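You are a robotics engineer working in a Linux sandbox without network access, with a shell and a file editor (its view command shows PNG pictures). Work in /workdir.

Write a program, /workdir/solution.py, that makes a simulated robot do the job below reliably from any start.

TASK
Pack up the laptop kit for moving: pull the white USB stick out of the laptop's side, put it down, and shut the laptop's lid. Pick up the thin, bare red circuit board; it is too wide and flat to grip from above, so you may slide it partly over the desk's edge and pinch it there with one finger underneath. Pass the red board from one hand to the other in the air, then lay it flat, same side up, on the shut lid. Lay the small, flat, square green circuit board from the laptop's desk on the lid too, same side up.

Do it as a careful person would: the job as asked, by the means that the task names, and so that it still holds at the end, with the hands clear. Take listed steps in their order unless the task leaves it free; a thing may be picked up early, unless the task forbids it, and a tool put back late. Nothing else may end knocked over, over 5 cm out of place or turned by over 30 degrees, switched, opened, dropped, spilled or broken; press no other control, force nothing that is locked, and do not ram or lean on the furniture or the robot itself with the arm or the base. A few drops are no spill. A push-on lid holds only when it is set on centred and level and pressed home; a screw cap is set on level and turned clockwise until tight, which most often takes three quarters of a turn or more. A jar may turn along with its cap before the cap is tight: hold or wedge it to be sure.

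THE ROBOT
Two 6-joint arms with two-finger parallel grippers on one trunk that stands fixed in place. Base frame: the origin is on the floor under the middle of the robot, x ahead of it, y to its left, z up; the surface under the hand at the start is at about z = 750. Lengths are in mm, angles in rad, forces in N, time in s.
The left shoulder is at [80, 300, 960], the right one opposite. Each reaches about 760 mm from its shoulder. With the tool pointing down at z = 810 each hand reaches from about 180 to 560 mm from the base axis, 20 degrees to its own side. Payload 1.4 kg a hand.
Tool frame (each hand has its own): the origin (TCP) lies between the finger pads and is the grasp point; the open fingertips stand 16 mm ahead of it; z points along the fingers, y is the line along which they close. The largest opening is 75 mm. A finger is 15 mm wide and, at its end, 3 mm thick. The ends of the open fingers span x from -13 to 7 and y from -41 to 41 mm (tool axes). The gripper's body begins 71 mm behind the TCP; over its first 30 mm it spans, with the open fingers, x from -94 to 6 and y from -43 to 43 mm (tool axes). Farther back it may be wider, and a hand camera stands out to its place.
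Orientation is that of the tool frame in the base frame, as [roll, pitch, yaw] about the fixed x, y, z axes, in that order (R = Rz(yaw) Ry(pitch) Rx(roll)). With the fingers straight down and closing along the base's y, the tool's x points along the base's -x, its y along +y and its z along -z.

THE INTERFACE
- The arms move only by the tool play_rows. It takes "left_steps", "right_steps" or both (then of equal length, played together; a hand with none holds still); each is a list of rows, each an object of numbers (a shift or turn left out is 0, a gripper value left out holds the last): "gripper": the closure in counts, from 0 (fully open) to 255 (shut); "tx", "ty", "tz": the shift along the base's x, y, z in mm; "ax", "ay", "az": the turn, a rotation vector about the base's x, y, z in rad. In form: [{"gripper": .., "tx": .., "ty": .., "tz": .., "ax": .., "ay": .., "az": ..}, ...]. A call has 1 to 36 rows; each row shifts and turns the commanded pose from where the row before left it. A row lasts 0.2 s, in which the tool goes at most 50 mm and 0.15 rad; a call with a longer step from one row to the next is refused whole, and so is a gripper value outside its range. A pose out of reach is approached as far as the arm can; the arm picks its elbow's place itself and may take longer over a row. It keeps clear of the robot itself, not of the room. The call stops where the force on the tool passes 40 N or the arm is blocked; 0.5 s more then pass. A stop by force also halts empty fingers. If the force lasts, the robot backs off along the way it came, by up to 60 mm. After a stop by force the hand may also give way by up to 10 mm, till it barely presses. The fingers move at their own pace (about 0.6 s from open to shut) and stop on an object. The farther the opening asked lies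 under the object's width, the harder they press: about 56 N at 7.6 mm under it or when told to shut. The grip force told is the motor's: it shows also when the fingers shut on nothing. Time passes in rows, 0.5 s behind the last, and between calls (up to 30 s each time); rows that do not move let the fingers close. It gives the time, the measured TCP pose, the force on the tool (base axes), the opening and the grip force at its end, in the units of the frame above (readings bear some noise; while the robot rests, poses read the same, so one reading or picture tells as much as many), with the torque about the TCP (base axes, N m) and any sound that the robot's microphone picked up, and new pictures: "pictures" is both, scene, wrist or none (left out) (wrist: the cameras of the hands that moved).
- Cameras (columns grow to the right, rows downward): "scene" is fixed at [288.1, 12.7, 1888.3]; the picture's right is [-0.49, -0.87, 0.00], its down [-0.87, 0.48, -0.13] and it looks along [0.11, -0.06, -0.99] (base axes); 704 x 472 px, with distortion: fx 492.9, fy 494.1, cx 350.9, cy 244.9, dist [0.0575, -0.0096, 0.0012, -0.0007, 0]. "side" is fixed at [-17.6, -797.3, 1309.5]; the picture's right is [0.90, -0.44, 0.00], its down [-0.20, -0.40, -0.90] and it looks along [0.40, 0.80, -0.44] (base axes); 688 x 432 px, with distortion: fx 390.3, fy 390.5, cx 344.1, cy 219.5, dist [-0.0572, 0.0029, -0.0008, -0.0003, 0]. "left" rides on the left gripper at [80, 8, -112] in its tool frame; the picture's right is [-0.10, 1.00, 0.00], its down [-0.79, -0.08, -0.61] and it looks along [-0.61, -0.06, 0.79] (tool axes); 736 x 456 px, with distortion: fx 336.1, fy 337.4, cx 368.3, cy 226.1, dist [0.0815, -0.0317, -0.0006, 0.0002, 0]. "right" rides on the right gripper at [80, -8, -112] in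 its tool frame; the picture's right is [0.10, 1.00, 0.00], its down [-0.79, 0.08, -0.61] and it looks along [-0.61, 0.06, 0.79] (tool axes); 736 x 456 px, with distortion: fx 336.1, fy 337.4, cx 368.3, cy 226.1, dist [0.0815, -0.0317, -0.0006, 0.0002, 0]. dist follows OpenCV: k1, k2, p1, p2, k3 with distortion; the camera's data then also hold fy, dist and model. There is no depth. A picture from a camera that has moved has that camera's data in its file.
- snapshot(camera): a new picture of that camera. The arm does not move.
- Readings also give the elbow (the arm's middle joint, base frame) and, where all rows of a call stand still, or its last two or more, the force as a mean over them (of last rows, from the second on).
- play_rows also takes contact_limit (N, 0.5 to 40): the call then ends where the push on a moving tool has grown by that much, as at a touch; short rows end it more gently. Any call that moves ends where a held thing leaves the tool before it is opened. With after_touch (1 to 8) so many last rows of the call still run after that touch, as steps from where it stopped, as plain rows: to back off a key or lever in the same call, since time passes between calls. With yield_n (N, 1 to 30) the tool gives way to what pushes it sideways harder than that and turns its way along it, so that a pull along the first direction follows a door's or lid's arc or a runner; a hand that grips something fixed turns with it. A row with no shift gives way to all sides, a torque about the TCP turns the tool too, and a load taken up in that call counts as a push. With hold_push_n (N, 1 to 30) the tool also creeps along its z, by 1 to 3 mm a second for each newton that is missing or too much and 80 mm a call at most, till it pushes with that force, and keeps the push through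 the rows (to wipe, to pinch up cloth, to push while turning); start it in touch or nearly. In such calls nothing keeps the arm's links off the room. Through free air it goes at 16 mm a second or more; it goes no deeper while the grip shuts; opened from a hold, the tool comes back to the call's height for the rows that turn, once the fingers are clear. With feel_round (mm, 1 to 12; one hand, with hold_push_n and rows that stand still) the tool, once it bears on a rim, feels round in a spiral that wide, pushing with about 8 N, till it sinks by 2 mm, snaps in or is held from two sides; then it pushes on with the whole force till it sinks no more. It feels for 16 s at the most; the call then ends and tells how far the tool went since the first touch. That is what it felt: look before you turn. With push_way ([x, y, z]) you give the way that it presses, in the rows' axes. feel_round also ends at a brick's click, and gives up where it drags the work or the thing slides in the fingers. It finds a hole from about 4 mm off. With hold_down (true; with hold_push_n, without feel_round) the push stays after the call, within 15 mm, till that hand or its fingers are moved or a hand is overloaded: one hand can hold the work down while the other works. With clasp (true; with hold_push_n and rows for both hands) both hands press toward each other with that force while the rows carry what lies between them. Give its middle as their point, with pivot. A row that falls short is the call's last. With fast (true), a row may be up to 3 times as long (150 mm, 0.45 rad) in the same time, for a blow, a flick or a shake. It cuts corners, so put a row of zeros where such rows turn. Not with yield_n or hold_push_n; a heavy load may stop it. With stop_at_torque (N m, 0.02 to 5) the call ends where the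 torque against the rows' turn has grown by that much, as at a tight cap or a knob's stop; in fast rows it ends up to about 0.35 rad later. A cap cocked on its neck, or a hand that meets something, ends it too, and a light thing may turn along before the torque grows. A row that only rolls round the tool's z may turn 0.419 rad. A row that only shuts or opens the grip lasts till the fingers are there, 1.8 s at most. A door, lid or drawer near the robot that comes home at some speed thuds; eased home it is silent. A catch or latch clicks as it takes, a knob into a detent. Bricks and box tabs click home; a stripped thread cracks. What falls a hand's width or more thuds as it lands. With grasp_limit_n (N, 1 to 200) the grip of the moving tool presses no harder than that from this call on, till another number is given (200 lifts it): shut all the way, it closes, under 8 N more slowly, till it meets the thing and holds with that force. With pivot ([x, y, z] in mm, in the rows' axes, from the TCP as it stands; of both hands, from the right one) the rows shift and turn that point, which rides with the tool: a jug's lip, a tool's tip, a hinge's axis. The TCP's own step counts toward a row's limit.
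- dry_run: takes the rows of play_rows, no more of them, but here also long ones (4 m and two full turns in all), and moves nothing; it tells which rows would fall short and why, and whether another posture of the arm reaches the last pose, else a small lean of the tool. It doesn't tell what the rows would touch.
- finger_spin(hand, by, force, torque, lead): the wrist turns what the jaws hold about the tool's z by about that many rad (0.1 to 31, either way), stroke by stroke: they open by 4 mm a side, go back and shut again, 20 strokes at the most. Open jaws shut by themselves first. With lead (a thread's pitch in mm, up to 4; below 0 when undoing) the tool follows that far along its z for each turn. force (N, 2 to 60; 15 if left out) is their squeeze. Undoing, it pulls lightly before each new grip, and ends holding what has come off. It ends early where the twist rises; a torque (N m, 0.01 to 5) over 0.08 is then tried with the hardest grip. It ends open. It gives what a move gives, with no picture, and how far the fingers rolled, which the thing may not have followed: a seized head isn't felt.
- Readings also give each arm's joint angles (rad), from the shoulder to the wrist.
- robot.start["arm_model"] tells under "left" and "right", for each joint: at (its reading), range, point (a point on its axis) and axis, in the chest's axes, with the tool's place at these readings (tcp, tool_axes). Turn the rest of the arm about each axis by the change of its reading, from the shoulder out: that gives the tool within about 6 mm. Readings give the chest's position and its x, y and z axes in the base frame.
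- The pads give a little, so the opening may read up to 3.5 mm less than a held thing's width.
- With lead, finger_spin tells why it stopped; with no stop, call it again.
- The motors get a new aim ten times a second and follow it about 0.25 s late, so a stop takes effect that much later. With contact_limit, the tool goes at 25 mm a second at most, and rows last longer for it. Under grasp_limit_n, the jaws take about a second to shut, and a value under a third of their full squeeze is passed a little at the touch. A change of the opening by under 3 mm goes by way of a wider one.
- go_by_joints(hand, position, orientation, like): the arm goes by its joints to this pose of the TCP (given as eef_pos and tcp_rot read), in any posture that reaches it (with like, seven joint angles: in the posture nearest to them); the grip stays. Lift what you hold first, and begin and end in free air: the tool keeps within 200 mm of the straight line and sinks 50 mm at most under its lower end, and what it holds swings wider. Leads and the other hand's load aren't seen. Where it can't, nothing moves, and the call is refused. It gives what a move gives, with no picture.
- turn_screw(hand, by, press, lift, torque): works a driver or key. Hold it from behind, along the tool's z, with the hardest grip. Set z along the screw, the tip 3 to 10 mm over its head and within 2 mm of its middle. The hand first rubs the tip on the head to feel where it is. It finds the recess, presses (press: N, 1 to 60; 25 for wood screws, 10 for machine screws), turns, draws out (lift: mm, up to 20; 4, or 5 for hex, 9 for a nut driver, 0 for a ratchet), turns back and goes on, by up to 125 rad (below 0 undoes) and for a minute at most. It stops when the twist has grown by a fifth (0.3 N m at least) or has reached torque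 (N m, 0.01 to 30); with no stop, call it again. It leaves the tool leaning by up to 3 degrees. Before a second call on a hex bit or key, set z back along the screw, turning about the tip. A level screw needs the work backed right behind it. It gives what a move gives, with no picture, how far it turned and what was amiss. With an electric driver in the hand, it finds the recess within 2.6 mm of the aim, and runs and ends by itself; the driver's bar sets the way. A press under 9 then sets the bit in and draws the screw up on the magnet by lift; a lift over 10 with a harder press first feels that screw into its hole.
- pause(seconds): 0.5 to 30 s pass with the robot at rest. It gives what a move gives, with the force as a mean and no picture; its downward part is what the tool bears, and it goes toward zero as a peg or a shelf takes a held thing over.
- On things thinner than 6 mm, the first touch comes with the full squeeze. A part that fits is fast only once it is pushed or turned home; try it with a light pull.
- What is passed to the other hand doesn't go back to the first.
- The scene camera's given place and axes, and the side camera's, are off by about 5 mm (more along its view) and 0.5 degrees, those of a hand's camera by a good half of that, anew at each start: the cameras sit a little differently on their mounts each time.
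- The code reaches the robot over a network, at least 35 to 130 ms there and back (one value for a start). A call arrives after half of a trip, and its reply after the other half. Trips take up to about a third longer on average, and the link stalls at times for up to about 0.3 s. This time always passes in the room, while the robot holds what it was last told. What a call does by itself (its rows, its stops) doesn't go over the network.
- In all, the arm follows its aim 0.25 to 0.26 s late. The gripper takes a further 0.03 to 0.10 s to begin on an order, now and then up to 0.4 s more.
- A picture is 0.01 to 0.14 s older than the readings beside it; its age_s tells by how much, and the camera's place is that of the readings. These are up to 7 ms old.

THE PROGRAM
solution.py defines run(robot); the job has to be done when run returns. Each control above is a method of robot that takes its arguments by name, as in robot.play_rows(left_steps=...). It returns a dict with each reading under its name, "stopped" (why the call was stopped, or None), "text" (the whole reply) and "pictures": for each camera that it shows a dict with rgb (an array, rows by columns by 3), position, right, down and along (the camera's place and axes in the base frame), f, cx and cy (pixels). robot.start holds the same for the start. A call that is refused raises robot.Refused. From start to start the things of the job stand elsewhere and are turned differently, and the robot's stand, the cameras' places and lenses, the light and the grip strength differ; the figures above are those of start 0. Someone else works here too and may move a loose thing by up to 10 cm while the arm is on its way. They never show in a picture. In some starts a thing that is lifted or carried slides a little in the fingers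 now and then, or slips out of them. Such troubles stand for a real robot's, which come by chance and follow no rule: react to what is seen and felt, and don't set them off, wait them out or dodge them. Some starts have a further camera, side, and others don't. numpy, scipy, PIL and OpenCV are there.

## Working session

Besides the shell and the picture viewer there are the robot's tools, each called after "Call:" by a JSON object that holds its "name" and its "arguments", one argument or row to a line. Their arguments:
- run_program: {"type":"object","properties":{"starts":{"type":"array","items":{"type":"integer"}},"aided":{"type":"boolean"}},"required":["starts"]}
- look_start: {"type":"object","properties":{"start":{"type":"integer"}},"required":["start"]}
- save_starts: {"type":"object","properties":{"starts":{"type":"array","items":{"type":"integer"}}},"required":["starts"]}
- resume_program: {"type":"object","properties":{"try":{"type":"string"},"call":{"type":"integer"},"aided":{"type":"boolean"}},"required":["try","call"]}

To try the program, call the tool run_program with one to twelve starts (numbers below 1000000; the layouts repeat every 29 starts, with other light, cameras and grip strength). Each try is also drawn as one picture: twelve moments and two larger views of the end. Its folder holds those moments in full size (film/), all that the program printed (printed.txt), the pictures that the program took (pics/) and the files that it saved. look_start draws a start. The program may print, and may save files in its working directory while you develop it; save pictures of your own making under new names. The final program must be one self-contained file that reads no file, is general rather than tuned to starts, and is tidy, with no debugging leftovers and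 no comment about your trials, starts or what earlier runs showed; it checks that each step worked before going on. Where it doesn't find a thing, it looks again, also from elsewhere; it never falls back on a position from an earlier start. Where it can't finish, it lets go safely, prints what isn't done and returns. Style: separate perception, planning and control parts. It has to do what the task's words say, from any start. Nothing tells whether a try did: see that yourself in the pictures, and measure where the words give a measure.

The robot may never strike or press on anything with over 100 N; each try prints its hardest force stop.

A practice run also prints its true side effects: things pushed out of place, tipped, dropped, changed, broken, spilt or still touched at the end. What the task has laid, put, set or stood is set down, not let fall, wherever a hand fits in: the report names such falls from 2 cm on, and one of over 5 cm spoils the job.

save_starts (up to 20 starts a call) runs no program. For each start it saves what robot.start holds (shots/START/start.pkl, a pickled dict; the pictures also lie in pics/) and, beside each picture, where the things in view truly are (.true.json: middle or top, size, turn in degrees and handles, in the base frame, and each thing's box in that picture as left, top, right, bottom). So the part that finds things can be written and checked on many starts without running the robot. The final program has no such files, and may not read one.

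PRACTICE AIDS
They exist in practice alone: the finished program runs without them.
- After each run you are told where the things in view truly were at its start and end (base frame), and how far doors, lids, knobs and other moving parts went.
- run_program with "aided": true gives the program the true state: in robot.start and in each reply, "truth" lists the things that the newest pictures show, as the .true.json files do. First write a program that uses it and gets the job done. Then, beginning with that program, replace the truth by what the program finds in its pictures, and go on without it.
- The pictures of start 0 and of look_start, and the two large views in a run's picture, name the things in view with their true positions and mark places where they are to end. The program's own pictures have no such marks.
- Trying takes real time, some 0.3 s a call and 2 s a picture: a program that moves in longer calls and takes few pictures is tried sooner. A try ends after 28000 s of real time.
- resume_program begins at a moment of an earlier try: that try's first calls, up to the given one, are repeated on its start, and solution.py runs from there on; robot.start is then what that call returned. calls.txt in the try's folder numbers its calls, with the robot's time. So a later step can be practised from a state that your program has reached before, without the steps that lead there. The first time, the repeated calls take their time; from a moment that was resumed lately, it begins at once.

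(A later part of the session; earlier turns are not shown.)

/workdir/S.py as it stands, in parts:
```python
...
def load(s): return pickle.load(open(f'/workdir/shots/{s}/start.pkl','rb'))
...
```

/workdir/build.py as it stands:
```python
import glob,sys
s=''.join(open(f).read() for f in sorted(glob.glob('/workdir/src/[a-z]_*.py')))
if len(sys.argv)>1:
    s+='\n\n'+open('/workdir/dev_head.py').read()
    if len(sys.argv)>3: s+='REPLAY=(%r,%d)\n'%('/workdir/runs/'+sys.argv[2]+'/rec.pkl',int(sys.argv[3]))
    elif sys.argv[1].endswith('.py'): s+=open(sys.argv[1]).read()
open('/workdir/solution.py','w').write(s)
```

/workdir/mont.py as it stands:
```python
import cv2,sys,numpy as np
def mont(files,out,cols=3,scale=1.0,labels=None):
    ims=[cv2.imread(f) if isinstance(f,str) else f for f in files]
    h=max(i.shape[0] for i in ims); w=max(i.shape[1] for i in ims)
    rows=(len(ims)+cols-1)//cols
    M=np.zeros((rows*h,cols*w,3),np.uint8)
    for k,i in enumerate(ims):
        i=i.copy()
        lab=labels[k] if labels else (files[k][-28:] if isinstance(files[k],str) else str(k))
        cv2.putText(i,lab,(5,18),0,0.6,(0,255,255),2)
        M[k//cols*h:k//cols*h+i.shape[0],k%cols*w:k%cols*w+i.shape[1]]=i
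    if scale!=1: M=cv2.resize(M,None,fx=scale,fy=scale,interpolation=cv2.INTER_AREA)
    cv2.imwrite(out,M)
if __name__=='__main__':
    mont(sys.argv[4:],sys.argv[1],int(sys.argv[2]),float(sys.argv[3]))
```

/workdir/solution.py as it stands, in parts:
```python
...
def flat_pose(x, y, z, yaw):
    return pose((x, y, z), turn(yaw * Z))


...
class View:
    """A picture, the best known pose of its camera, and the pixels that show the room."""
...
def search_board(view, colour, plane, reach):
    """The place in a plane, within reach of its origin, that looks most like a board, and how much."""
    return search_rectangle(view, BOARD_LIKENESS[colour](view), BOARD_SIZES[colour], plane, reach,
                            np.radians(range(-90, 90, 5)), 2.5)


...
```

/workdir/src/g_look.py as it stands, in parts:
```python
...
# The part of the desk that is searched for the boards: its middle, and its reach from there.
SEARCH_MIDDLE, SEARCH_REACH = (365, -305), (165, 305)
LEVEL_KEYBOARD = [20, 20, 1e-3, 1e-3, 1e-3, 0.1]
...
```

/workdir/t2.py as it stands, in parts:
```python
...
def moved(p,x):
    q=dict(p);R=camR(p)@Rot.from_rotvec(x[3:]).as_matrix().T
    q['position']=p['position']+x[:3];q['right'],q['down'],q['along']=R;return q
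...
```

```bash
cd /workdir && sed -i 's/^SEARCH_MIDDLE, SEARCH_REACH = (365, -305), (165, 305)/SEARCH_MIDDLE, SEARCH_REACH = (365, -330), (165, 330)/' src/g_look.py && python3 build.py && cat > t90.py <<'E'
import glob,json,cv2,numpy as np,sys
import solution as S
def view(f):
    d=json.load(open(f[:-4]+'.json')); d['rgb']=cv2.imread(f)[:,:,::-1]; return S.View(d)
n=0
for d in sorted(glob.glob('runs/033_start*')):
    fs=sorted(glob.glob(d+'/pics/*_right.png'))[8:12]
    for f in fs:
        v=view(f)
        for c in S.BOARD_SIZES:
            b,fit=S.search_board(v,c,S.flat_pose(365,-640,754.6,0),(165,40))
            n+=1
            if fit>0.1: print(f,c,b[:2,3].round(),round(float(fit),2))
print(n)
E
python3 t90.py
```

```text
runs/033_start2015/pics/085_right.png green [ 510. -630.] 0.13
runs/033_start2015/pics/087_right.png green [ 342. -622.] 0.16
runs/033_start2015/pics/090_right.png green [ 530. -648.] 0.1
runs/033_start2017/pics/090_right.png red [ 530. -618.] 0.14
runs/033_start2017/pics/093_right.png red [ 528. -615.] 0.13
runs/033_start2018/pics/087_right.png red [ 528. -610.] 0.15
runs/033_start2018/pics/089_right.png red [ 530. -618.] 0.13
runs/033_start2018/pics/092_right.png red [ 530. -620.] 0.12
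runs/033_start2022/pics/087_right.png red [ 530. -672.] 0.21
runs/033_start2022/pics/089_right.png red [ 530. -670.] 0.17
runs/033_start2022/pics/092_right.png red [ 530. -678.] 0.13
96
```

```bash
cd /workdir && python3 - <<'E'
import ast,re,collections
s=open('solution.py').read()
t=ast.parse(s)
defs=[]
for n in ast.walk(t):
    if isinstance(n,(ast.FunctionDef,ast.ClassDef)): defs.append(n.name)
for n in t.body:
    if isinstance(n,ast.Assign):
        for x in ast.walk(n.targets[0]):
            if isinstance(x,ast.Name): defs.append(x.id)
for d in defs:
    if len(re.findall(r'\b'+d+r'\b',s))<2: print('unused',d)
attrs=set(re.findall(r'self\.(\w+)',s))
for a in attrs:
    if len(re.findall(r'\.'+a+r'\b',s))<2 and a not in defs: print('attr once',a)
print('long',[i+1 for i,l in enumerate(s.splitlines()) if len(l)>120])
print([l for l in s.splitlines() if re.search(r'trial|debug|TODO|open\(|pickle|truth|earlier run',l)])
print(len(s.splitlines()))
E
python3 -m pyflakes solution.py 2>&1 | head
```

```text
unused run
long []
[]
1855
python3.13: No module named pyflakes
```

```bash
cd /workdir && cp solution.py good_v4.py && rm -rf src_v4 && cp -r src src_v4 && md5sum solution.py
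```

```text
3c059fd7531550c5186b923534cf7ac3  solution.py
```

Call:
{"name": "run_program", "arguments": {
  "starts": [2025,2026,2027,2028,2029,2030,2031,2032,2033,2034,2035,2036]
}}

```text
start 2025: the program ran to its end; ended at 306 s after 166 calls; force stops 0; side effects: none; picture: runs/037_start2025/film.png
truly, at the start (base frame, mm): white usb stick middle [436.0, 249.0, 761.0], turned 3.0 degrees; laptop lid middle [611.0, 48.0, 890.0], turned to 109.0 degrees (shut 0.0, open 109.0); bare circuit board middle [274.0, -256.0, 753.0], turned 11.0 degrees; laptop middle [444.0, 27.0, 761.0], turned 3.0 degrees; control board middle [315.0, -397.0, 755.0], turned 18.0 degrees; mouse receiver middle [398.0, 228.0, 761.0], turned 3.0 degrees; programmer lead middle [490.0, -266.0, 753.0]; phone lead middle [333.0, 391.0, 758.0]; laptop charging plug middle [521.0, 234.0, 761.0], turned 3.0 degrees; upload key middle [524.0, 201.0, 773.0], slid to -0.0 (shut 0.0, open 1.0); mouse middle [540.0, -385.0, 769.0], turned 0.0 degrees; phone lead plug middle [499.0, 475.0, 843.0], turned -28.0 degrees; phone charger middle [499.0, 475.0, 806.0], turned -28.0 degrees; phone lead connector middle [575.0, 298.0, 753.0], turned -59.0 degrees; chip programmer middle [585.0, -226.0, 756.0], turned -24.0 degrees; plain power strip middle [542.0, 451.0, 764.0], turned -28.0 degrees
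truly, at the end (base frame, mm): white usb stick middle [433.0, 290.0, 754.0], turned 4.0 degrees; laptop lid middle [445.0, 38.0, 779.0], turned to -0.0 degrees (shut 0.0, open 109.0); bare circuit board middle [391.0, 90.0, 785.0], turned 3.0 degrees; laptop middle [444.0, 27.0, 761.0], turned 3.0 degrees; control board middle [399.0, -20.0, 787.0], turned 3.0 degrees; phone lead middle [333.0, 391.0, 758.0]; mouse receiver middle [398.0, 228.0, 761.0], turned 3.0 degrees; programmer lead middle [490.0, -266.0, 753.0]; phone charger middle [499.0, 475.0, 806.0], turned -28.0 degrees; laptop charging plug middle [521.0, 234.0, 761.0], turned 3.0 degrees; mouse middle [540.0, -385.0, 769.0], turned 0.0 degrees; plain power strip middle [542.0, 451.0, 764.0], turned -28.0 degrees; mouse wheel middle [571.0, -385.0, 773.0], turned to 0.0 degrees (shut 0.0, open 360.0); phone lead connector middle [575.0, 298.0, 753.0], turned -59.0 degrees; chip programmer middle [585.0, -226.0, 756.0], turned -24.0 degrees; laptop charging lead middle [621.0, 336.0, 770.0]
truly, parts that move: laptop lid turns from 0 (shut) to 109 (open) degrees: 109 at the start, -0 to 109.1 on the way, -0 at the end; upload key slides from 0 (shut) to 1 (open) mm: -0 at the start, -0 to -0 on the way, -0 at the end; laptop power key slides from 0 (shut) to 1 (open) mm: -0 at the start, -0 to -0 on the way, -0 at the end; mouse wheel turns from 0 (shut) to 360 (open) degrees: 0 at the start, 0 to 0 on the way, 0 at the end
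The laptop kit is packed.

start 2026: the program ran to its end; ended at 281 s after 146 calls; force stops 0; side effects: none; picture: runs/037_start2026/film.png
truly, at the start (base frame, mm): white usb stick middle [436.0, 249.0, 761.0], turned 3.0 degrees; laptop lid middle [611.0, 48.0, 890.0], turned to 109.0 degrees (shut 0.0, open 109.0); bare circuit board middle [338.0, -291.0, 753.0], turned -178.0 degrees; laptop middle [444.0, 27.0, 761.0], turned 3.0 degrees; control board middle [418.0, -392.0, 755.0], turned 174.0 degrees; mouse receiver middle [398.0, 228.0, 761.0], turned 3.0 degrees; programmer lead middle [490.0, -266.0, 753.0]; phone lead middle [333.0, 391.0, 758.0]; laptop charging plug middle [521.0, 234.0, 761.0], turned 3.0 degrees; upload key middle [524.0, 201.0, 773.0], slid to -0.0 (shut 0.0, open 1.0); mouse middle [540.0, -385.0, 769.0], turned 0.0 degrees; phone lead plug middle [499.0, 475.0, 843.0], turned -28.0 degrees; phone charger middle [499.0, 475.0, 806.0], turned -28.0 degrees; phone lead connector middle [575.0, 298.0, 753.0], turned -59.0 degrees; chip programmer middle [585.0, -226.0, 756.0], turned -24.0 degrees; plain power strip middle [542.0, 451.0, 764.0], turned -28.0 degrees
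truly, at the end (base frame, mm): white usb stick middle [434.0, 291.0, 754.0], turned 3.0 degrees; laptop lid middle [445.0, 38.0, 779.0], turned to -0.0 degrees (shut 0.0, open 109.0); bare circuit board middle [423.0, 88.0, 785.0], turned -177.0 degrees; laptop middle [444.0, 27.0, 761.0], turned 3.0 degrees; control board middle [430.0, -20.0, 787.0], turned -177.0 degrees; phone lead middle [333.0, 391.0, 758.0]; mouse receiver middle [398.0, 228.0, 761.0], turned 3.0 degrees; programmer lead middle [490.0, -266.0, 753.0]; mouse middle [540.0, -385.0, 769.0], turned 0.0 degrees; laptop charging plug middle [521.0, 235.0, 761.0], turned 3.0 degrees; mouse wheel middle [571.0, -385.0, 773.0], turned to 0.0 degrees (shut 0.0, open 360.0); plain power strip middle [542.0, 451.0, 764.0], turned -28.0 degrees; phone lead connector middle [575.0, 298.0, 753.0], turned -59.0 degrees; chip programmer middle [585.0, -226.0, 756.0], turned -24.0 degrees; laptop charging lead middle [621.0, 336.0, 770.0]; laptop mains plug middle [619.0, 414.0, 803.0], turned -28.0 degrees
truly, parts that move: laptop lid turns from 0 (shut) to 109 (open) degrees: 109 at the start, -0 to 109.1 on the way, -0 at the end; upload key slides from 0 (shut) to 1 (open) mm: -0 at the start, -0 to -0 on the way, -0 at the end; laptop power key slides from 0 (shut) to 1 (open) mm: -0 at the start, -0 to -0 on the way, -0 at the end; mouse wheel turns from 0 (shut) to 360 (open) degrees: 0 at the start, 0 to 0 on the way, 0 at the end
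The laptop kit is packed.

start 2027: the program ran to its end; ended at 319 s after 162 calls; force stops 0; side effects: none; picture: runs/037_start2027/film.png
truly, at the start (base frame, mm): white usb stick middle [486.0, 299.0, 761.0], turned 3.0 degrees; laptop lid middle [661.0, 98.0, 890.0], turned to 109.0 degrees (shut 0.0, open 109.0); bare circuit board middle [359.0, -194.0, 753.0], turned -137.0 degrees; laptop middle [494.0, 77.0, 761.0], turned 3.0 degrees; control board middle [447.0, -336.0, 755.0], turned -4.0 degrees; mouse receiver middle [448.0, 278.0, 761.0], turned 3.0 degrees; phone lead middle [383.0, 441.0, 758.0]; laptop charging plug middle [571.0, 284.0, 761.0], turned 3.0 degrees; programmer lead middle [540.0, -216.0, 753.0]; upload key middle [574.0, 251.0, 773.0], slid to -0.0 (shut 0.0, open 1.0); mouse middle [590.0, -335.0, 769.0], turned 0.0 degrees; mouse wheel middle [621.0, -335.0, 773.0], turned to 0.0 degrees (shut 0.0, open 360.0); phone lead connector middle [625.0, 348.0, 753.0], turned -59.0 degrees; phone lead plug middle [549.0, 525.0, 843.0], turned -28.0 degrees; phone charger middle [549.0, 525.0, 806.0], turned -28.0 degrees; chip programmer middle [635.0, -176.0, 756.0], turned -24.0 degrees
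truly, at the end (base frame, mm): white usb stick middle [485.0, 340.0, 754.0], turned 3.0 degrees; laptop lid middle [495.0, 88.0, 779.0], turned to -0.0 degrees (shut 0.0, open 109.0); bare circuit board middle [470.0, 140.0, 785.0], turned -132.0 degrees; laptop middle [494.0, 77.0, 761.0], turned 3.0 degrees; control board middle [450.0, -14.0, 787.0], turned 138.0 degrees; phone lead middle [383.0, 441.0, 758.0]; mouse receiver middle [448.0, 278.0, 761.0], turned 3.0 degrees; programmer lead middle [540.0, -216.0, 753.0]; laptop charging plug middle [571.0, 284.0, 761.0], turned 3.0 degrees; mouse middle [590.0, -335.0, 769.0], turned 0.0 degrees; phone lead plug middle [549.0, 525.0, 843.0], turned -28.0 degrees; phone charger middle [549.0, 525.0, 806.0], turned -28.0 degrees; mouse wheel middle [621.0, -335.0, 773.0], turned to 0.0 degrees (shut 0.0, open 360.0); phone lead connector middle [625.0, 348.0, 753.0], turned -59.0 degrees; plain power strip middle [592.0, 501.0, 764.0], turned -28.0 degrees; chip programmer middle [635.0, -176.0, 756.0], turned -24.0 degrees
truly, parts that move: laptop lid turns from 0 (shut) to 109 (open) degrees: 109 at the start, -0 to 109.1 on the way, -0 at the end; upload key slides from 0 (shut) to 1 (open) mm: -0 at the start, -0 to -0 on the way, -0 at the end; mouse wheel turns from 0 (shut) to 360 (open) degrees: 0 at the start, 0 to 0 on the way, 0 at the end; laptop power key slides from 0 (shut) to 1 (open) mm: -0 at the start, -0 to -0 on the way, -0 at the end
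Trouble: the green board has moved.
The laptop kit is packed.

start 2028: the program ran to its end; ended at 352 s after 190 calls; force stops 0; side effects: none; picture: runs/037_start2028/film.png
truly, at the start (base frame, mm): white usb stick middle [486.0, 199.0, 761.0], turned 3.0 degrees; laptop lid middle [661.0, -2.0, 890.0], turned to 109.0 degrees (shut 0.0, open 109.0); bare circuit board middle [375.0, -383.0, 753.0], turned 96.0 degrees; laptop middle [494.0, -23.0, 761.0], turned 3.0 degrees; control board middle [289.0, -450.0, 755.0], turned 71.0 degrees; phone lead middle [383.0, 341.0, 758.0]; mouse receiver middle [448.0, 178.0, 761.0], turned 3.0 degrees; programmer lead middle [540.0, -316.0, 753.0]; phone lead plug middle [549.0, 425.0, 843.0], turned -28.0 degrees; phone charger middle [549.0, 425.0, 806.0], turned -28.0 degrees; laptop charging plug middle [571.0, 184.0, 761.0], turned 3.0 degrees; plain power strip middle [592.0, 401.0, 764.0], turned -28.0 degrees; upload key middle [574.0, 151.0, 773.0], slid to -0.0 (shut 0.0, open 1.0); mouse middle [590.0, -435.0, 769.0], turned 0.0 degrees; laptop power key middle [593.0, -164.0, 773.0], slid to -0.0 (shut 0.0, open 1.0); phone lead connector middle [625.0, 248.0, 753.0], turned -59.0 degrees
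truly, at the end (base frame, mm): white usb stick middle [481.0, 238.0, 754.0], turned 5.0 degrees; laptop lid middle [495.0, -12.0, 779.0], turned to -0.0 degrees (shut 0.0, open 109.0); bare circuit board middle [439.0, 83.0, 785.0], turned -177.0 degrees; laptop middle [494.0, -23.0, 761.0], turned 3.0 degrees; control board middle [450.0, -71.0, 787.0], turned 3.0 degrees; phone lead middle [383.0, 341.0, 758.0]; mouse receiver middle [448.0, 178.0, 761.0], turned 3.0 degrees; phone lead plug middle [549.0, 425.0, 843.0], turned -28.0 degrees; programmer lead middle [540.0, -316.0, 753.0]; phone charger middle [549.0, 425.0, 806.0], turned -28.0 degrees; plain power strip middle [592.0, 401.0, 764.0], turned -28.0 degrees; laptop charging plug middle [571.0, 184.0, 761.0], turned 3.0 degrees; mouse middle [590.0, -435.0, 769.0], turned 0.0 degrees; current sensor middle [255.0, 611.0, 754.0], turned 25.0 degrees; red load wire middle [293.0, 645.0, 785.0]; phone lead connector middle [625.0, 248.0, 753.0], turned -59.0 degrees
truly, parts that move: laptop lid turns from 0 (shut) to 109 (open) degrees: 109 at the start, -0 to 109.1 on the way, -0 at the end; upload key slides from 0 (shut) to 1 (open) mm: -0 at the start, -0 to -0 on the way, -0 at the end; laptop power key slides from 0 (shut) to 1 (open) mm: -0 at the start, -0 to -0 on the way, -0 at the end
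Trouble: the green board is not where it should be.
The laptop kit is packed.

start 2029: the program ran to its end; ended at 300 s after 160 calls; force stops 0; side effects: none; picture: runs/037_start2029/film.png
truly, at the start (base frame, mm): white usb stick middle [486.0, 199.0, 761.0], turned 3.0 degrees; laptop lid middle [661.0, -2.0, 890.0], turned to 109.0 degrees (shut 0.0, open 109.0); bare circuit board middle [320.0, -332.0, 753.0], turned -70.0 degrees; laptop middle [494.0, -23.0, 761.0], turned 3.0 degrees; control board middle [413.0, -443.0, 755.0], turned 33.0 degrees; phone lead middle [383.0, 341.0, 758.0]; mouse receiver middle [448.0, 178.0, 761.0], turned 3.0 degrees; programmer lead middle [540.0, -316.0, 753.0]; phone charger middle [549.0, 425.0, 806.0], turned -28.0 degrees; laptop charging plug middle [571.0, 184.0, 761.0], turned 3.0 degrees; plain power strip middle [592.0, 401.0, 764.0], turned -28.0 degrees; upload key middle [574.0, 151.0, 773.0], slid to -0.0 (shut 0.0, open 1.0); mouse middle [590.0, -435.0, 769.0], turned 0.0 degrees; laptop power key middle [593.0, -164.0, 773.0], slid to -0.0 (shut 0.0, open 1.0); phone lead connector middle [625.0, 248.0, 753.0], turned -59.0 degrees; chip programmer middle [635.0, -276.0, 756.0], turned -24.0 degrees
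truly, at the end (base frame, mm): white usb stick middle [482.0, 239.0, 754.0], turned 4.0 degrees; laptop lid middle [495.0, -12.0, 779.0], turned to -0.0 degrees (shut 0.0, open 109.0); bare circuit board middle [442.0, 37.0, 785.0], turned 3.0 degrees; laptop middle [494.0, -23.0, 761.0], turned 3.0 degrees; control board middle [453.0, -74.0, 787.0], turned 3.0 degrees; phone lead middle [383.0, 341.0, 758.0]; mouse receiver middle [448.0, 178.0, 761.0], turned 3.0 degrees; phone lead plug middle [549.0, 425.0, 843.0], turned -28.0 degrees; phone charger middle [549.0, 425.0, 806.0], turned -28.0 degrees; programmer lead middle [540.0, -316.0, 753.0]; plain power strip middle [592.0, 401.0, 764.0], turned -28.0 degrees; mouse middle [590.0, -435.0, 769.0], turned 0.0 degrees; laptop charging plug middle [571.0, 184.0, 761.0], turned 3.0 degrees; current sensor middle [255.0, 611.0, 754.0], turned 25.0 degrees; red load wire middle [293.0, 645.0, 785.0]; phone lead connector middle [625.0, 248.0, 753.0], turned -59.0 degrees
truly, parts that move: laptop lid turns from 0 (shut) to 109 (open) degrees: 109 at the start, -0 to 109.1 on the way, -0 at the end; upload key slides from 0 (shut) to 1 (open) mm: -0 at the start, -0 to -0 on the way, -0 at the end; laptop power key slides from 0 (shut) to 1 (open) mm: -0 at the start, -0 to -0 on the way, -0 at the end
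The laptop kit is packed.

start 2030: the program ran to its end; ended at 325 s after 174 calls; force stops 0; side effects: none; picture: runs/037_start2030/film.png
truly, at the start (base frame, mm): white usb stick middle [486.0, 249.0, 761.0], turned 3.0 degrees; laptop lid middle [661.0, 48.0, 890.0], turned to 109.0 degrees (shut 0.0, open 109.0); bare circuit board middle [373.0, -271.0, 753.0], turned -64.0 degrees; laptop middle [494.0, 27.0, 761.0], turned 3.0 degrees; control board middle [359.0, -404.0, 755.0], turned 150.0 degrees; mouse receiver middle [448.0, 228.0, 761.0], turned 3.0 degrees; phone lead middle [383.0, 391.0, 758.0]; programmer lead middle [540.0, -266.0, 753.0]; laptop charging plug middle [571.0, 234.0, 761.0], turned 3.0 degrees; upload key middle [574.0, 201.0, 773.0], slid to -0.0 (shut 0.0, open 1.0); phone lead plug middle [549.0, 475.0, 843.0], turned -28.0 degrees; mouse middle [590.0, -385.0, 769.0], turned 0.0 degrees; phone charger middle [549.0, 475.0, 806.0], turned -28.0 degrees; phone lead connector middle [625.0, 298.0, 753.0], turned -59.0 degrees; mouse wheel middle [621.0, -385.0, 773.0], turned to 0.0 degrees (shut 0.0, open 360.0); plain power strip middle [592.0, 451.0, 764.0], turned -28.0 degrees
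truly, at the end (base frame, mm): white usb stick middle [484.0, 291.0, 754.0], turned 4.0 degrees; laptop lid middle [495.0, 38.0, 779.0], turned to -0.0 degrees (shut 0.0, open 109.0); bare circuit board middle [441.0, 88.0, 785.0], turned 3.0 degrees; laptop middle [494.0, 27.0, 761.0], turned 3.0 degrees; control board middle [454.0, -66.0, 787.0], turned -177.0 degrees; phone lead middle [383.0, 391.0, 758.0]; mouse receiver middle [448.0, 228.0, 761.0], turned 3.0 degrees; programmer lead middle [540.0, -266.0, 753.0]; phone lead plug middle [549.0, 475.0, 843.0], turned -28.0 degrees; phone charger middle [549.0, 475.0, 806.0], turned -28.0 degrees; laptop charging plug middle [571.0, 234.0, 761.0], turned 3.0 degrees; mouse middle [590.0, -385.0, 769.0], turned 0.0 degrees; plain power strip middle [592.0, 451.0, 764.0], turned -28.0 degrees; mouse wheel middle [621.0, -385.0, 773.0], turned to 0.0 degrees (shut 0.0, open 360.0); phone lead connector middle [625.0, 298.0, 753.0], turned -59.0 degrees; chip programmer middle [635.0, -226.0, 756.0], turned -24.0 degrees
truly, parts that move: laptop lid turns from 0 (shut) to 109 (open) degrees: 109 at the start, -0 to 109.1 on the way, -0 at the end; upload key slides from 0 (shut) to 1 (open) mm: -0 at the start, -0 to -0 on the way, -0 at the end; mouse wheel turns from 0 (shut) to 360 (open) degrees: 0 at the start, 0 to 0 on the way, 0 at the end; laptop power key slides from 0 (shut) to 1 (open) mm: -0 at the start, -0 to -0 on the way, -0 at the end
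The laptop kit is packed.

start 2031: the program ran to its end; ended at 326 s after 174 calls; force stops 0; side effects: none; picture: runs/037_start2031/film.png
truly, at the start (base frame, mm): white usb stick middle [486.0, 249.0, 761.0], turned 3.0 degrees; laptop lid middle [661.0, 48.0, 890.0], turned to 109.0 degrees (shut 0.0, open 109.0); bare circuit board middle [373.0, -243.0, 753.0], turned 151.0 degrees; laptop middle [494.0, 27.0, 761.0], turned 3.0 degrees; control board middle [353.0, -357.0, 755.0], turned -137.0 degrees; mouse receiver middle [448.0, 228.0, 761.0], turned 3.0 degrees; phone lead middle [383.0, 391.0, 758.0]; programmer lead middle [540.0, -266.0, 753.0]; laptop charging plug middle [571.0, 234.0, 761.0], turned 3.0 degrees; upload key middle [574.0, 201.0, 773.0], slid to -0.0 (shut 0.0, open 1.0); phone lead plug middle [549.0, 475.0, 843.0], turned -28.0 degrees; mouse middle [590.0, -385.0, 769.0], turned 0.0 degrees; phone charger middle [549.0, 475.0, 806.0], turned -28.0 degrees; phone lead connector middle [625.0, 298.0, 753.0], turned -59.0 degrees; plain power strip middle [592.0, 451.0, 764.0], turned -28.0 degrees; chip programmer middle [635.0, -226.0, 756.0], turned -24.0 degrees
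truly, at the end (base frame, mm): white usb stick middle [485.0, 289.0, 754.0], turned 4.0 degrees; laptop lid middle [495.0, 38.0, 779.0], turned to -0.0 degrees (shut 0.0, open 109.0); bare circuit board middle [442.0, 88.0, 785.0], turned -177.0 degrees; laptop middle [494.0, 27.0, 761.0], turned 3.0 degrees; control board middle [452.0, -65.0, 787.0], turned -177.0 degrees; phone lead middle [383.0, 391.0, 758.0]; mouse receiver middle [448.0, 228.0, 761.0], turned 3.0 degrees; programmer lead middle [540.0, -265.0, 753.0]; phone lead plug middle [549.0, 475.0, 843.0], turned -28.0 degrees; phone charger middle [549.0, 475.0, 806.0], turned -28.0 degrees; laptop charging plug middle [571.0, 235.0, 761.0], turned 3.0 degrees; mouse middle [590.0, -385.0, 769.0], turned 0.0 degrees; plain power strip middle [592.0, 451.0, 764.0], turned -28.0 degrees; phone lead connector middle [625.0, 298.0, 753.0], turned -59.0 degrees; chip programmer middle [635.0, -226.0, 756.0], turned -24.0 degrees; laptop charging lead middle [671.0, 336.0, 770.0]
truly, parts that move: laptop lid turns from 0 (shut) to 109 (open) degrees: 109 at the start, -0 to 109.1 on the way, -0 at the end; upload key slides from 0 (shut) to 1 (open) mm: -0 at the start, -0 to -0 on the way, -0 at the end; laptop power key slides from 0 (shut) to 1 (open) mm: -0 at the start, -0 to -0 on the way, -0 at the end; mouse wheel turns from 0 (shut) to 360 (open) degrees: 0 at the start, 0 to 0 on the way, 0 at the end
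Trouble: the green board is not where it should be.
The laptop kit is packed.

start 2032: the program ran to its end; ended at 295 s after 158 calls; force stops 0; side effects: none; picture: runs/037_start2032/film.png
truly, at the start (base frame, mm): white usb stick middle [486.0, 199.0, 761.0], turned 3.0 degrees; laptop lid middle [661.0, -2.0, 890.0], turned to 109.0 degrees (shut 0.0, open 109.0); bare circuit board middle [326.0, -349.0, 753.0], turned 12.0 degrees; laptop middle [494.0, -23.0, 761.0], turned 3.0 degrees; control board middle [445.0, -436.0, 755.0], turned -12.0 degrees; phone lead middle [383.0, 341.0, 758.0]; mouse receiver middle [448.0, 178.0, 761.0], turned 3.0 degrees; programmer lead middle [540.0, -316.0, 753.0]; phone lead plug middle [549.0, 425.0, 843.0], turned -28.0 degrees; phone charger middle [549.0, 425.0, 806.0], turned -28.0 degrees; laptop charging plug middle [571.0, 184.0, 761.0], turned 3.0 degrees; plain power strip middle [592.0, 401.0, 764.0], turned -28.0 degrees; upload key middle [574.0, 151.0, 773.0], slid to -0.0 (shut 0.0, open 1.0); mouse middle [590.0, -435.0, 769.0], turned 0.0 degrees; laptop power key middle [593.0, -164.0, 773.0], slid to -0.0 (shut 0.0, open 1.0); phone lead connector middle [625.0, 248.0, 753.0], turned -59.0 degrees
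truly, at the end (base frame, mm): white usb stick middle [484.0, 241.0, 754.0], turned 3.0 degrees; laptop lid middle [495.0, -12.0, 779.0], turned to -0.0 degrees (shut 0.0, open 109.0); bare circuit board middle [439.0, 83.0, 785.0], turned 3.0 degrees; laptop middle [494.0, -23.0, 761.0], turned 3.0 degrees; control board middle [449.0, -73.0, 787.0], turned -87.0 degrees; phone lead middle [383.0, 341.0, 758.0]; mouse receiver middle [448.0, 178.0, 761.0], turned 3.0 degrees; phone lead plug middle [549.0, 425.0, 843.0], turned -28.0 degrees; phone charger middle [549.0, 425.0, 806.0], turned -28.0 degrees; programmer lead middle [540.0, -316.0, 753.0]; plain power strip middle [592.0, 401.0, 764.0], turned -28.0 degrees; mouse middle [590.0, -435.0, 769.0], turned 0.0 degrees; laptop charging plug middle [571.0, 184.0, 761.0], turned 3.0 degrees; current sensor middle [255.0, 611.0, 754.0], turned 25.0 degrees; red load wire middle [293.0, 645.0, 785.0]; phone lead connector middle [625.0, 248.0, 753.0], turned -59.0 degrees
truly, parts that move: laptop lid turns from 0 (shut) to 109 (open) degrees: 109 at the start, -0 to 109.1 on the way, -0 at the end; upload key slides from 0 (shut) to 1 (open) mm: -0 at the start, -0 to -0 on the way, -0 at the end; laptop power key slides from 0 (shut) to 1 (open) mm: -0 at the start, -0 to -0 on the way, -0 at the end; mouse wheel turns from 0 (shut) to 360 (open) degrees: 0 at the start, 0 to 0 on the way, 0 at the end
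Trouble: the red board is not where it should be.
The laptop kit is packed.

start 2033: the program ran to its end; ended at 342 s after 179 calls; force stops 0; side effects: none; picture: runs/037_start2033/film.png
truly, at the start (base frame, mm): white usb stick middle [486.0, 299.0, 761.0], turned 3.0 degrees; laptop lid middle [661.0, 98.0, 890.0], turned to 109.0 degrees (shut 0.0, open 109.0); bare circuit board middle [354.0, -196.0, 753.0], turned -69.0 degrees; laptop middle [494.0, 77.0, 761.0], turned 3.0 degrees; control board middle [310.0, -330.0, 755.0], turned 87.0 degrees; mouse receiver middle [448.0, 278.0, 761.0], turned 3.0 degrees; phone lead middle [383.0, 441.0, 758.0]; laptop charging plug middle [571.0, 284.0, 761.0], turned 3.0 degrees; programmer lead middle [540.0, -216.0, 753.0]; upload key middle [574.0, 251.0, 773.0], slid to -0.0 (shut 0.0, open 1.0); mouse middle [590.0, -335.0, 769.0], turned 0.0 degrees; mouse wheel middle [621.0, -335.0, 773.0], turned to 0.0 degrees (shut 0.0, open 360.0); phone lead connector middle [625.0, 348.0, 753.0], turned -59.0 degrees; phone lead plug middle [549.0, 525.0, 843.0], turned -28.0 degrees; phone charger middle [549.0, 525.0, 806.0], turned -28.0 degrees; chip programmer middle [635.0, -176.0, 756.0], turned -24.0 degrees
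truly, at the end (base frame, mm): white usb stick middle [482.0, 339.0, 754.0], turned 3.0 degrees; laptop lid middle [495.0, 88.0, 779.0], turned to -0.0 degrees (shut 0.0, open 109.0); bare circuit board middle [440.0, 183.0, 785.0], turned 3.0 degrees; laptop middle [494.0, 77.0, 761.0], turned 3.0 degrees; control board middle [452.0, -18.0, 787.0], turned -42.0 degrees; phone lead middle [383.0, 441.0, 758.0]; mouse receiver middle [448.0, 278.0, 761.0], turned 3.0 degrees; laptop charging plug middle [571.0, 284.0, 761.0], turned 3.0 degrees; programmer lead middle [540.0, -216.0, 753.0]; mouse middle [590.0, -335.0, 769.0], turned 0.0 degrees; phone lead plug middle [549.0, 525.0, 843.0], turned -28.0 degrees; phone charger middle [549.0, 525.0, 806.0], turned -28.0 degrees; phone lead connector middle [625.0, 348.0, 753.0], turned -59.0 degrees; plain power strip middle [592.0, 501.0, 764.0], turned -28.0 degrees; chip programmer middle [635.0, -176.0, 756.0], turned -24.0 degrees; laptop charging lead middle [671.0, 386.0, 770.0]
truly, parts that move: laptop lid turns from 0 (shut) to 109 (open) degrees: 109 at the start, -0 to 109.1 on the way, -0 at the end; upload key slides from 0 (shut) to 1 (open) mm: -0 at the start, -0 to -0 on the way, -0 at the end; mouse wheel turns from 0 (shut) to 360 (open) degrees: 0 at the start, 0 to 0 on the way, 0 at the end; laptop power key slides from 0 (shut) to 1 (open) mm: -0 at the start, -0 to -0 on the way, -0 at the end
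Trouble: the green board is not where it should be.
The laptop kit is packed.

start 2034: the program ran to its end; ended at 320 s after 178 calls; force stops 0; side effects: none; picture: runs/037_start2034/film.png
truly, at the start (base frame, mm): white usb stick middle [486.0, 299.0, 761.0], turned 3.0 degrees; laptop lid middle [661.0, 98.0, 890.0], turned to 109.0 degrees (shut 0.0, open 109.0); bare circuit board middle [373.0, -197.0, 753.0], turned 153.0 degrees; laptop middle [494.0, 77.0, 761.0], turned 3.0 degrees; control board middle [346.0, -313.0, 755.0], turned -38.0 degrees; mouse receiver middle [448.0, 278.0, 761.0], turned 3.0 degrees; phone lead middle [383.0, 441.0, 758.0]; programmer lead middle [540.0, -216.0, 753.0]; laptop charging plug middle [571.0, 284.0, 761.0], turned 3.0 degrees; upload key middle [574.0, 251.0, 773.0], slid to -0.0 (shut 0.0, open 1.0); mouse middle [590.0, -335.0, 769.0], turned 0.0 degrees; mouse wheel middle [621.0, -335.0, 773.0], turned to 0.0 degrees (shut 0.0, open 360.0); phone lead connector middle [625.0, 348.0, 753.0], turned -59.0 degrees; phone lead plug middle [549.0, 525.0, 843.0], turned -28.0 degrees; phone charger middle [549.0, 525.0, 806.0], turned -28.0 degrees; chip programmer middle [635.0, -176.0, 756.0], turned -24.0 degrees
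truly, at the end (base frame, mm): white usb stick middle [485.0, 340.0, 754.0], turned 4.0 degrees; laptop lid middle [495.0, 88.0, 779.0], turned to -0.0 degrees (shut 0.0, open 109.0); bare circuit board middle [472.0, 140.0, 785.0], turned -132.0 degrees; laptop middle [494.0, 77.0, 761.0], turned 3.0 degrees; control board middle [454.0, -17.0, 787.0], turned -42.0 degrees; phone lead middle [383.0, 441.0, 758.0]; mouse receiver middle [448.0, 278.0, 761.0], turned 3.0 degrees; laptop charging plug middle [571.0, 284.0, 761.0], turned 3.0 degrees; programmer lead middle [540.0, -216.0, 753.0]; mouse middle [590.0, -335.0, 769.0], turned 0.0 degrees; phone lead plug middle [549.0, 525.0, 843.0], turned -28.0 degrees; phone charger middle [549.0, 525.0, 806.0], turned -28.0 degrees; phone lead connector middle [625.0, 348.0, 753.0], turned -59.0 degrees; plain power strip middle [592.0, 501.0, 764.0], turned -28.0 degrees; chip programmer middle [635.0, -176.0, 756.0], turned -24.0 degrees; laptop charging lead middle [671.0, 386.0, 770.0]
truly, parts that move: laptop lid turns from 0 (shut) to 109 (open) degrees: 109 at the start, -0 to 109.1 on the way, -0 at the end; upload key slides from 0 (shut) to 1 (open) mm: -0 at the start, -0 to -0 on the way, -0 at the end; mouse wheel turns from 0 (shut) to 360 (open) degrees: 0 at the start, 0 to 0 on the way, 0 at the end; laptop power key slides from 0 (shut) to 1 (open) mm: -0 at the start, -0 to -0 on the way, -0 at the end
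Trouble: the green board is not where it should be.
The laptop kit is packed.

start 2035: the program ran to its end; ended at 278 s after 141 calls; force stops 0; side effects: none; picture: runs/037_start2035/film.png
truly, at the start (base frame, mm): white usb stick middle [486.0, 249.0, 761.0], turned 3.0 degrees; laptop lid middle [661.0, 48.0, 890.0], turned to 109.0 degrees (shut 0.0, open 109.0); bare circuit board middle [345.0, -293.0, 753.0], turned -153.0 degrees; laptop middle [494.0, 27.0, 761.0], turned 3.0 degrees; control board middle [469.0, -358.0, 755.0], turned 176.0 degrees; mouse receiver middle [448.0, 228.0, 761.0], turned 3.0 degrees; phone lead middle [383.0, 391.0, 758.0]; programmer lead middle [540.0, -266.0, 753.0]; laptop charging plug middle [571.0, 234.0, 761.0], turned 3.0 degrees; upload key middle [574.0, 201.0, 773.0], slid to -0.0 (shut 0.0, open 1.0); phone lead plug middle [549.0, 475.0, 843.0], turned -28.0 degrees; mouse middle [590.0, -385.0, 769.0], turned 0.0 degrees; phone charger middle [549.0, 475.0, 806.0], turned -28.0 degrees; phone lead connector middle [625.0, 298.0, 753.0], turned -59.0 degrees; plain power strip middle [592.0, 451.0, 764.0], turned -28.0 degrees; chip programmer middle [635.0, -226.0, 756.0], turned -24.0 degrees
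truly, at the end (base frame, mm): white usb stick middle [484.0, 289.0, 754.0], turned 4.0 degrees; laptop lid middle [495.0, 38.0, 779.0], turned to -0.0 degrees (shut 0.0, open 109.0); bare circuit board middle [471.0, 94.0, 785.0], turned -132.0 degrees; laptop middle [494.0, 27.0, 761.0], turned 3.0 degrees; control board middle [483.0, -65.0, 787.0], turned -177.0 degrees; phone lead middle [383.0, 391.0, 758.0]; mouse receiver middle [448.0, 228.0, 761.0], turned 3.0 degrees; programmer lead middle [540.0, -266.0, 753.0]; phone lead plug middle [549.0, 475.0, 843.0], turned -28.0 degrees; phone charger middle [549.0, 475.0, 806.0], turned -28.0 degrees; laptop charging plug middle [571.0, 234.0, 761.0], turned 3.0 degrees; mouse middle [590.0, -385.0, 769.0], turned 0.0 degrees; plain power strip middle [592.0, 451.0, 764.0], turned -28.0 degrees; phone lead connector middle [625.0, 298.0, 753.0], turned -59.0 degrees; chip programmer middle [635.0, -226.0, 756.0], turned -24.0 degrees; laptop charging lead middle [671.0, 336.0, 770.0]
truly, parts that move: laptop lid turns from 0 (shut) to 109 (open) degrees: 109 at the start, -0 to 109.1 on the way, -0 at the end; upload key slides from 0 (shut) to 1 (open) mm: -0 at the start, -0 to -0 on the way, -0 at the end; laptop power key slides from 0 (shut) to 1 (open) mm: -0 at the start, -0 to -0 on the way, -0 at the end; mouse wheel turns from 0 (shut) to 360 (open) degrees: 0 at the start, 0 to 0 on the way, 0 at the end
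The laptop kit is packed.

start 2036: the program ran to its end; ended at 308 s after 159 calls; force stops 0; side effects: none; picture: runs/037_start2036/film.png
truly, at the start (base frame, mm): white usb stick middle [436.0, 249.0, 761.0], turned 3.0 degrees; laptop lid middle [611.0, 48.0, 890.0], turned to 109.0 degrees (shut 0.0, open 109.0); bare circuit board middle [269.0, -273.0, 753.0], turned -94.0 degrees; laptop middle [444.0, 27.0, 761.0], turned 3.0 degrees; control board middle [368.0, -400.0, 755.0], turned -171.0 degrees; mouse receiver middle [398.0, 228.0, 761.0], turned 3.0 degrees; programmer lead middle [490.0, -266.0, 753.0]; phone lead middle [333.0, 391.0, 758.0]; laptop charging plug middle [521.0, 234.0, 761.0], turned 3.0 degrees; upload key middle [524.0, 201.0, 773.0], slid to -0.0 (shut 0.0, open 1.0); mouse middle [540.0, -385.0, 769.0], turned 0.0 degrees; phone lead plug middle [499.0, 475.0, 843.0], turned -28.0 degrees; phone charger middle [499.0, 475.0, 806.0], turned -28.0 degrees; phone lead connector middle [575.0, 298.0, 753.0], turned -59.0 degrees; chip programmer middle [585.0, -226.0, 756.0], turned -24.0 degrees; plain power strip middle [542.0, 451.0, 764.0], turned -28.0 degrees
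truly, at the end (base frame, mm): white usb stick middle [432.0, 290.0, 754.0], turned 5.0 degrees; laptop lid middle [445.0, 38.0, 779.0], turned to -0.0 degrees (shut 0.0, open 109.0); bare circuit board middle [424.0, 90.0, 785.0], turned -177.0 degrees; laptop middle [444.0, 27.0, 761.0], turned 3.0 degrees; control board middle [404.0, -22.0, 787.0], turned -177.0 degrees; phone lead middle [333.0, 391.0, 758.0]; mouse receiver middle [398.0, 228.0, 761.0], turned 3.0 degrees; programmer lead middle [490.0, -266.0, 753.0]; phone lead plug middle [499.0, 475.0, 843.0], turned -28.0 degrees; phone charger middle [499.0, 475.0, 806.0], turned -28.0 degrees; laptop charging plug middle [521.0, 234.0, 761.0], turned 3.0 degrees; mouse middle [540.0, -385.0, 769.0], turned 0.0 degrees; plain power strip middle [542.0, 451.0, 764.0], turned -28.0 degrees; mouse wheel middle [571.0, -385.0, 773.0], turned to 0.0 degrees (shut 0.0, open 360.0); phone lead connector middle [575.0, 298.0, 753.0], turned -59.0 degrees; chip programmer middle [585.0, -226.0, 756.0], turned -24.0 degrees
truly, parts that move: laptop lid turns from 0 (shut) to 109 (open) degrees: 109 at the start, -0 to 109.1 on the way, -0 at the end; upload key slides from 0 (shut) to 1 (open) mm: -0 at the start, -0 to -0 on the way, -0 at the end; laptop power key slides from 0 (shut) to 1 (open) mm: -0 at the start, -0 to -0 on the way, -0 at the end; mouse wheel turns from 0 (shut) to 360 (open) degrees: 0 at the start, 0 to 0 on the way, 0 at the end
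The laptop kit is packed.
```

```bash
cd /workdir && python3 t80.py v/ends.png runs/037_start* && cat > t91.py <<'E'
import sys,glob,cv2,numpy as np
from mont import mont
ims,labs=[],[]
for d in sys.argv[2:]:
    fs=sorted(glob.glob(d+'/pics/*_right.png'))
    im=cv2.imread(fs[-1]); ims.append(im[20:280,210:540]); labs.append(d.split('start')[-1]+' '+fs[-1][-13:-10])
mont(ims,sys.argv[1],6,0.75,labs)
E
python3 t91.py v/ends_green.png runs/037_start*
```

```text
(no output)
```

View /workdir/v/ends.png

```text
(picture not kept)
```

View /workdir/v/ends_green.png

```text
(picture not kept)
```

```bash
cd /workdir && md5sum solution.py good_v4.py && cat mont.py && sed -n 1,12p runs/037_start2028/calls.txt | cut -c1-200 && for s in 2027 2028 2031 2032 2033 2034; do echo $s $(ls runs/037_start$s/pics/*_right.png | sed 's/.*pics\///; s/_right.png//' | tr '\n' ' '); done
```

```text
3c059fd7531550c5186b923534cf7ac3  solution.py
3c059fd7531550c5186b923534cf7ac3  good_v4.py
import cv2,sys,numpy as np
def mont(files,out,cols=3,scale=1.0,labels=None):
    ims=[cv2.imread(f) if isinstance(f,str) else f for f in files]
    h=max(i.shape[0] for i in ims); w=max(i.shape[1] for i in ims)
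    rows=(len(ims)+cols-1)//cols
    M=np.zeros((rows*h,cols*w,3),np.uint8)
    for k,i in enumerate(ims):
        i=i.copy()
        lab=labels[k] if labels else (files[k][-28:] if isinstance(files[k],str) else str(k))
        cv2.putText(i,lab,(5,18),0,0.6,(0,255,255),2)
        M[k//cols*h:k//cols*h+i.shape[0],k%cols*w:k%cols*w+i.shape[1]]=i
    if scale!=1: M=cv2.resize(M,None,fx=scale,fy=scale,interpolation=cv2.INTER_AREA)
    cv2.imwrite(out,M)
if __name__=='__main__':
    mont(sys.argv[4:],sys.argv[1],int(sys.argv[2]),float(sys.argv[3]))
1 0.1 s snapshot
2 1.0 s play_rows
3 1.8 s go_by_joints
4 4.8 s play_rows
5 5.5 s play_rows
6 8.3 s play_rows
7 9.3 s play_rows
8 12.9 s play_rows
9 13.8 s play_rows
10 18.0 s play_rows
11 18.8 s play_rows
12 21.1 s play_rows
2027 000 028 031 033 036 039 042 045 087 089 092 095 111 151 153 155 157 161 167 169 171 175 192
2028 000 028 031 033 036 039 042 045 088 090 093 095 097 100 102 106 123 126 152 188 190 193 196 202 204 207 210 223
2031 000 028 031 033 036 039 042 045 088 090 093 096 103 106 108 111 127 131 144 183 185 187 190 204
2032 000 028 031 033 036 039 042 045 088 090 093 095 099 105 108 110 113 129 169 171 173 176 188
2033 000 028 031 033 036 039 041 045 087 089 092 094 098 105 107 109 111 115 130 134 152 192 194 196 199 211
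2034 000 028 031 033 036 039 041 045 086 088 091 094 113 116 134 174 176 178 181 188 190 192 195 210
```

```bash
cd /workdir && python3 - <<'E'
from mont import mont
P={2027:(153,169),2028:(190,204),2031:(90,106),2032:(90,108),2033:(89,107),2034:(176,190)}
fs=[f'runs/037_start{s}/pics/{k:03d}_right.png' for s,p in P.items() for k in p]
mont(fs,'v/moved.png',4,0.5,[f'{s} {w}' for s in P for w in ('before','after')])
E
```

```text
(no output)
```

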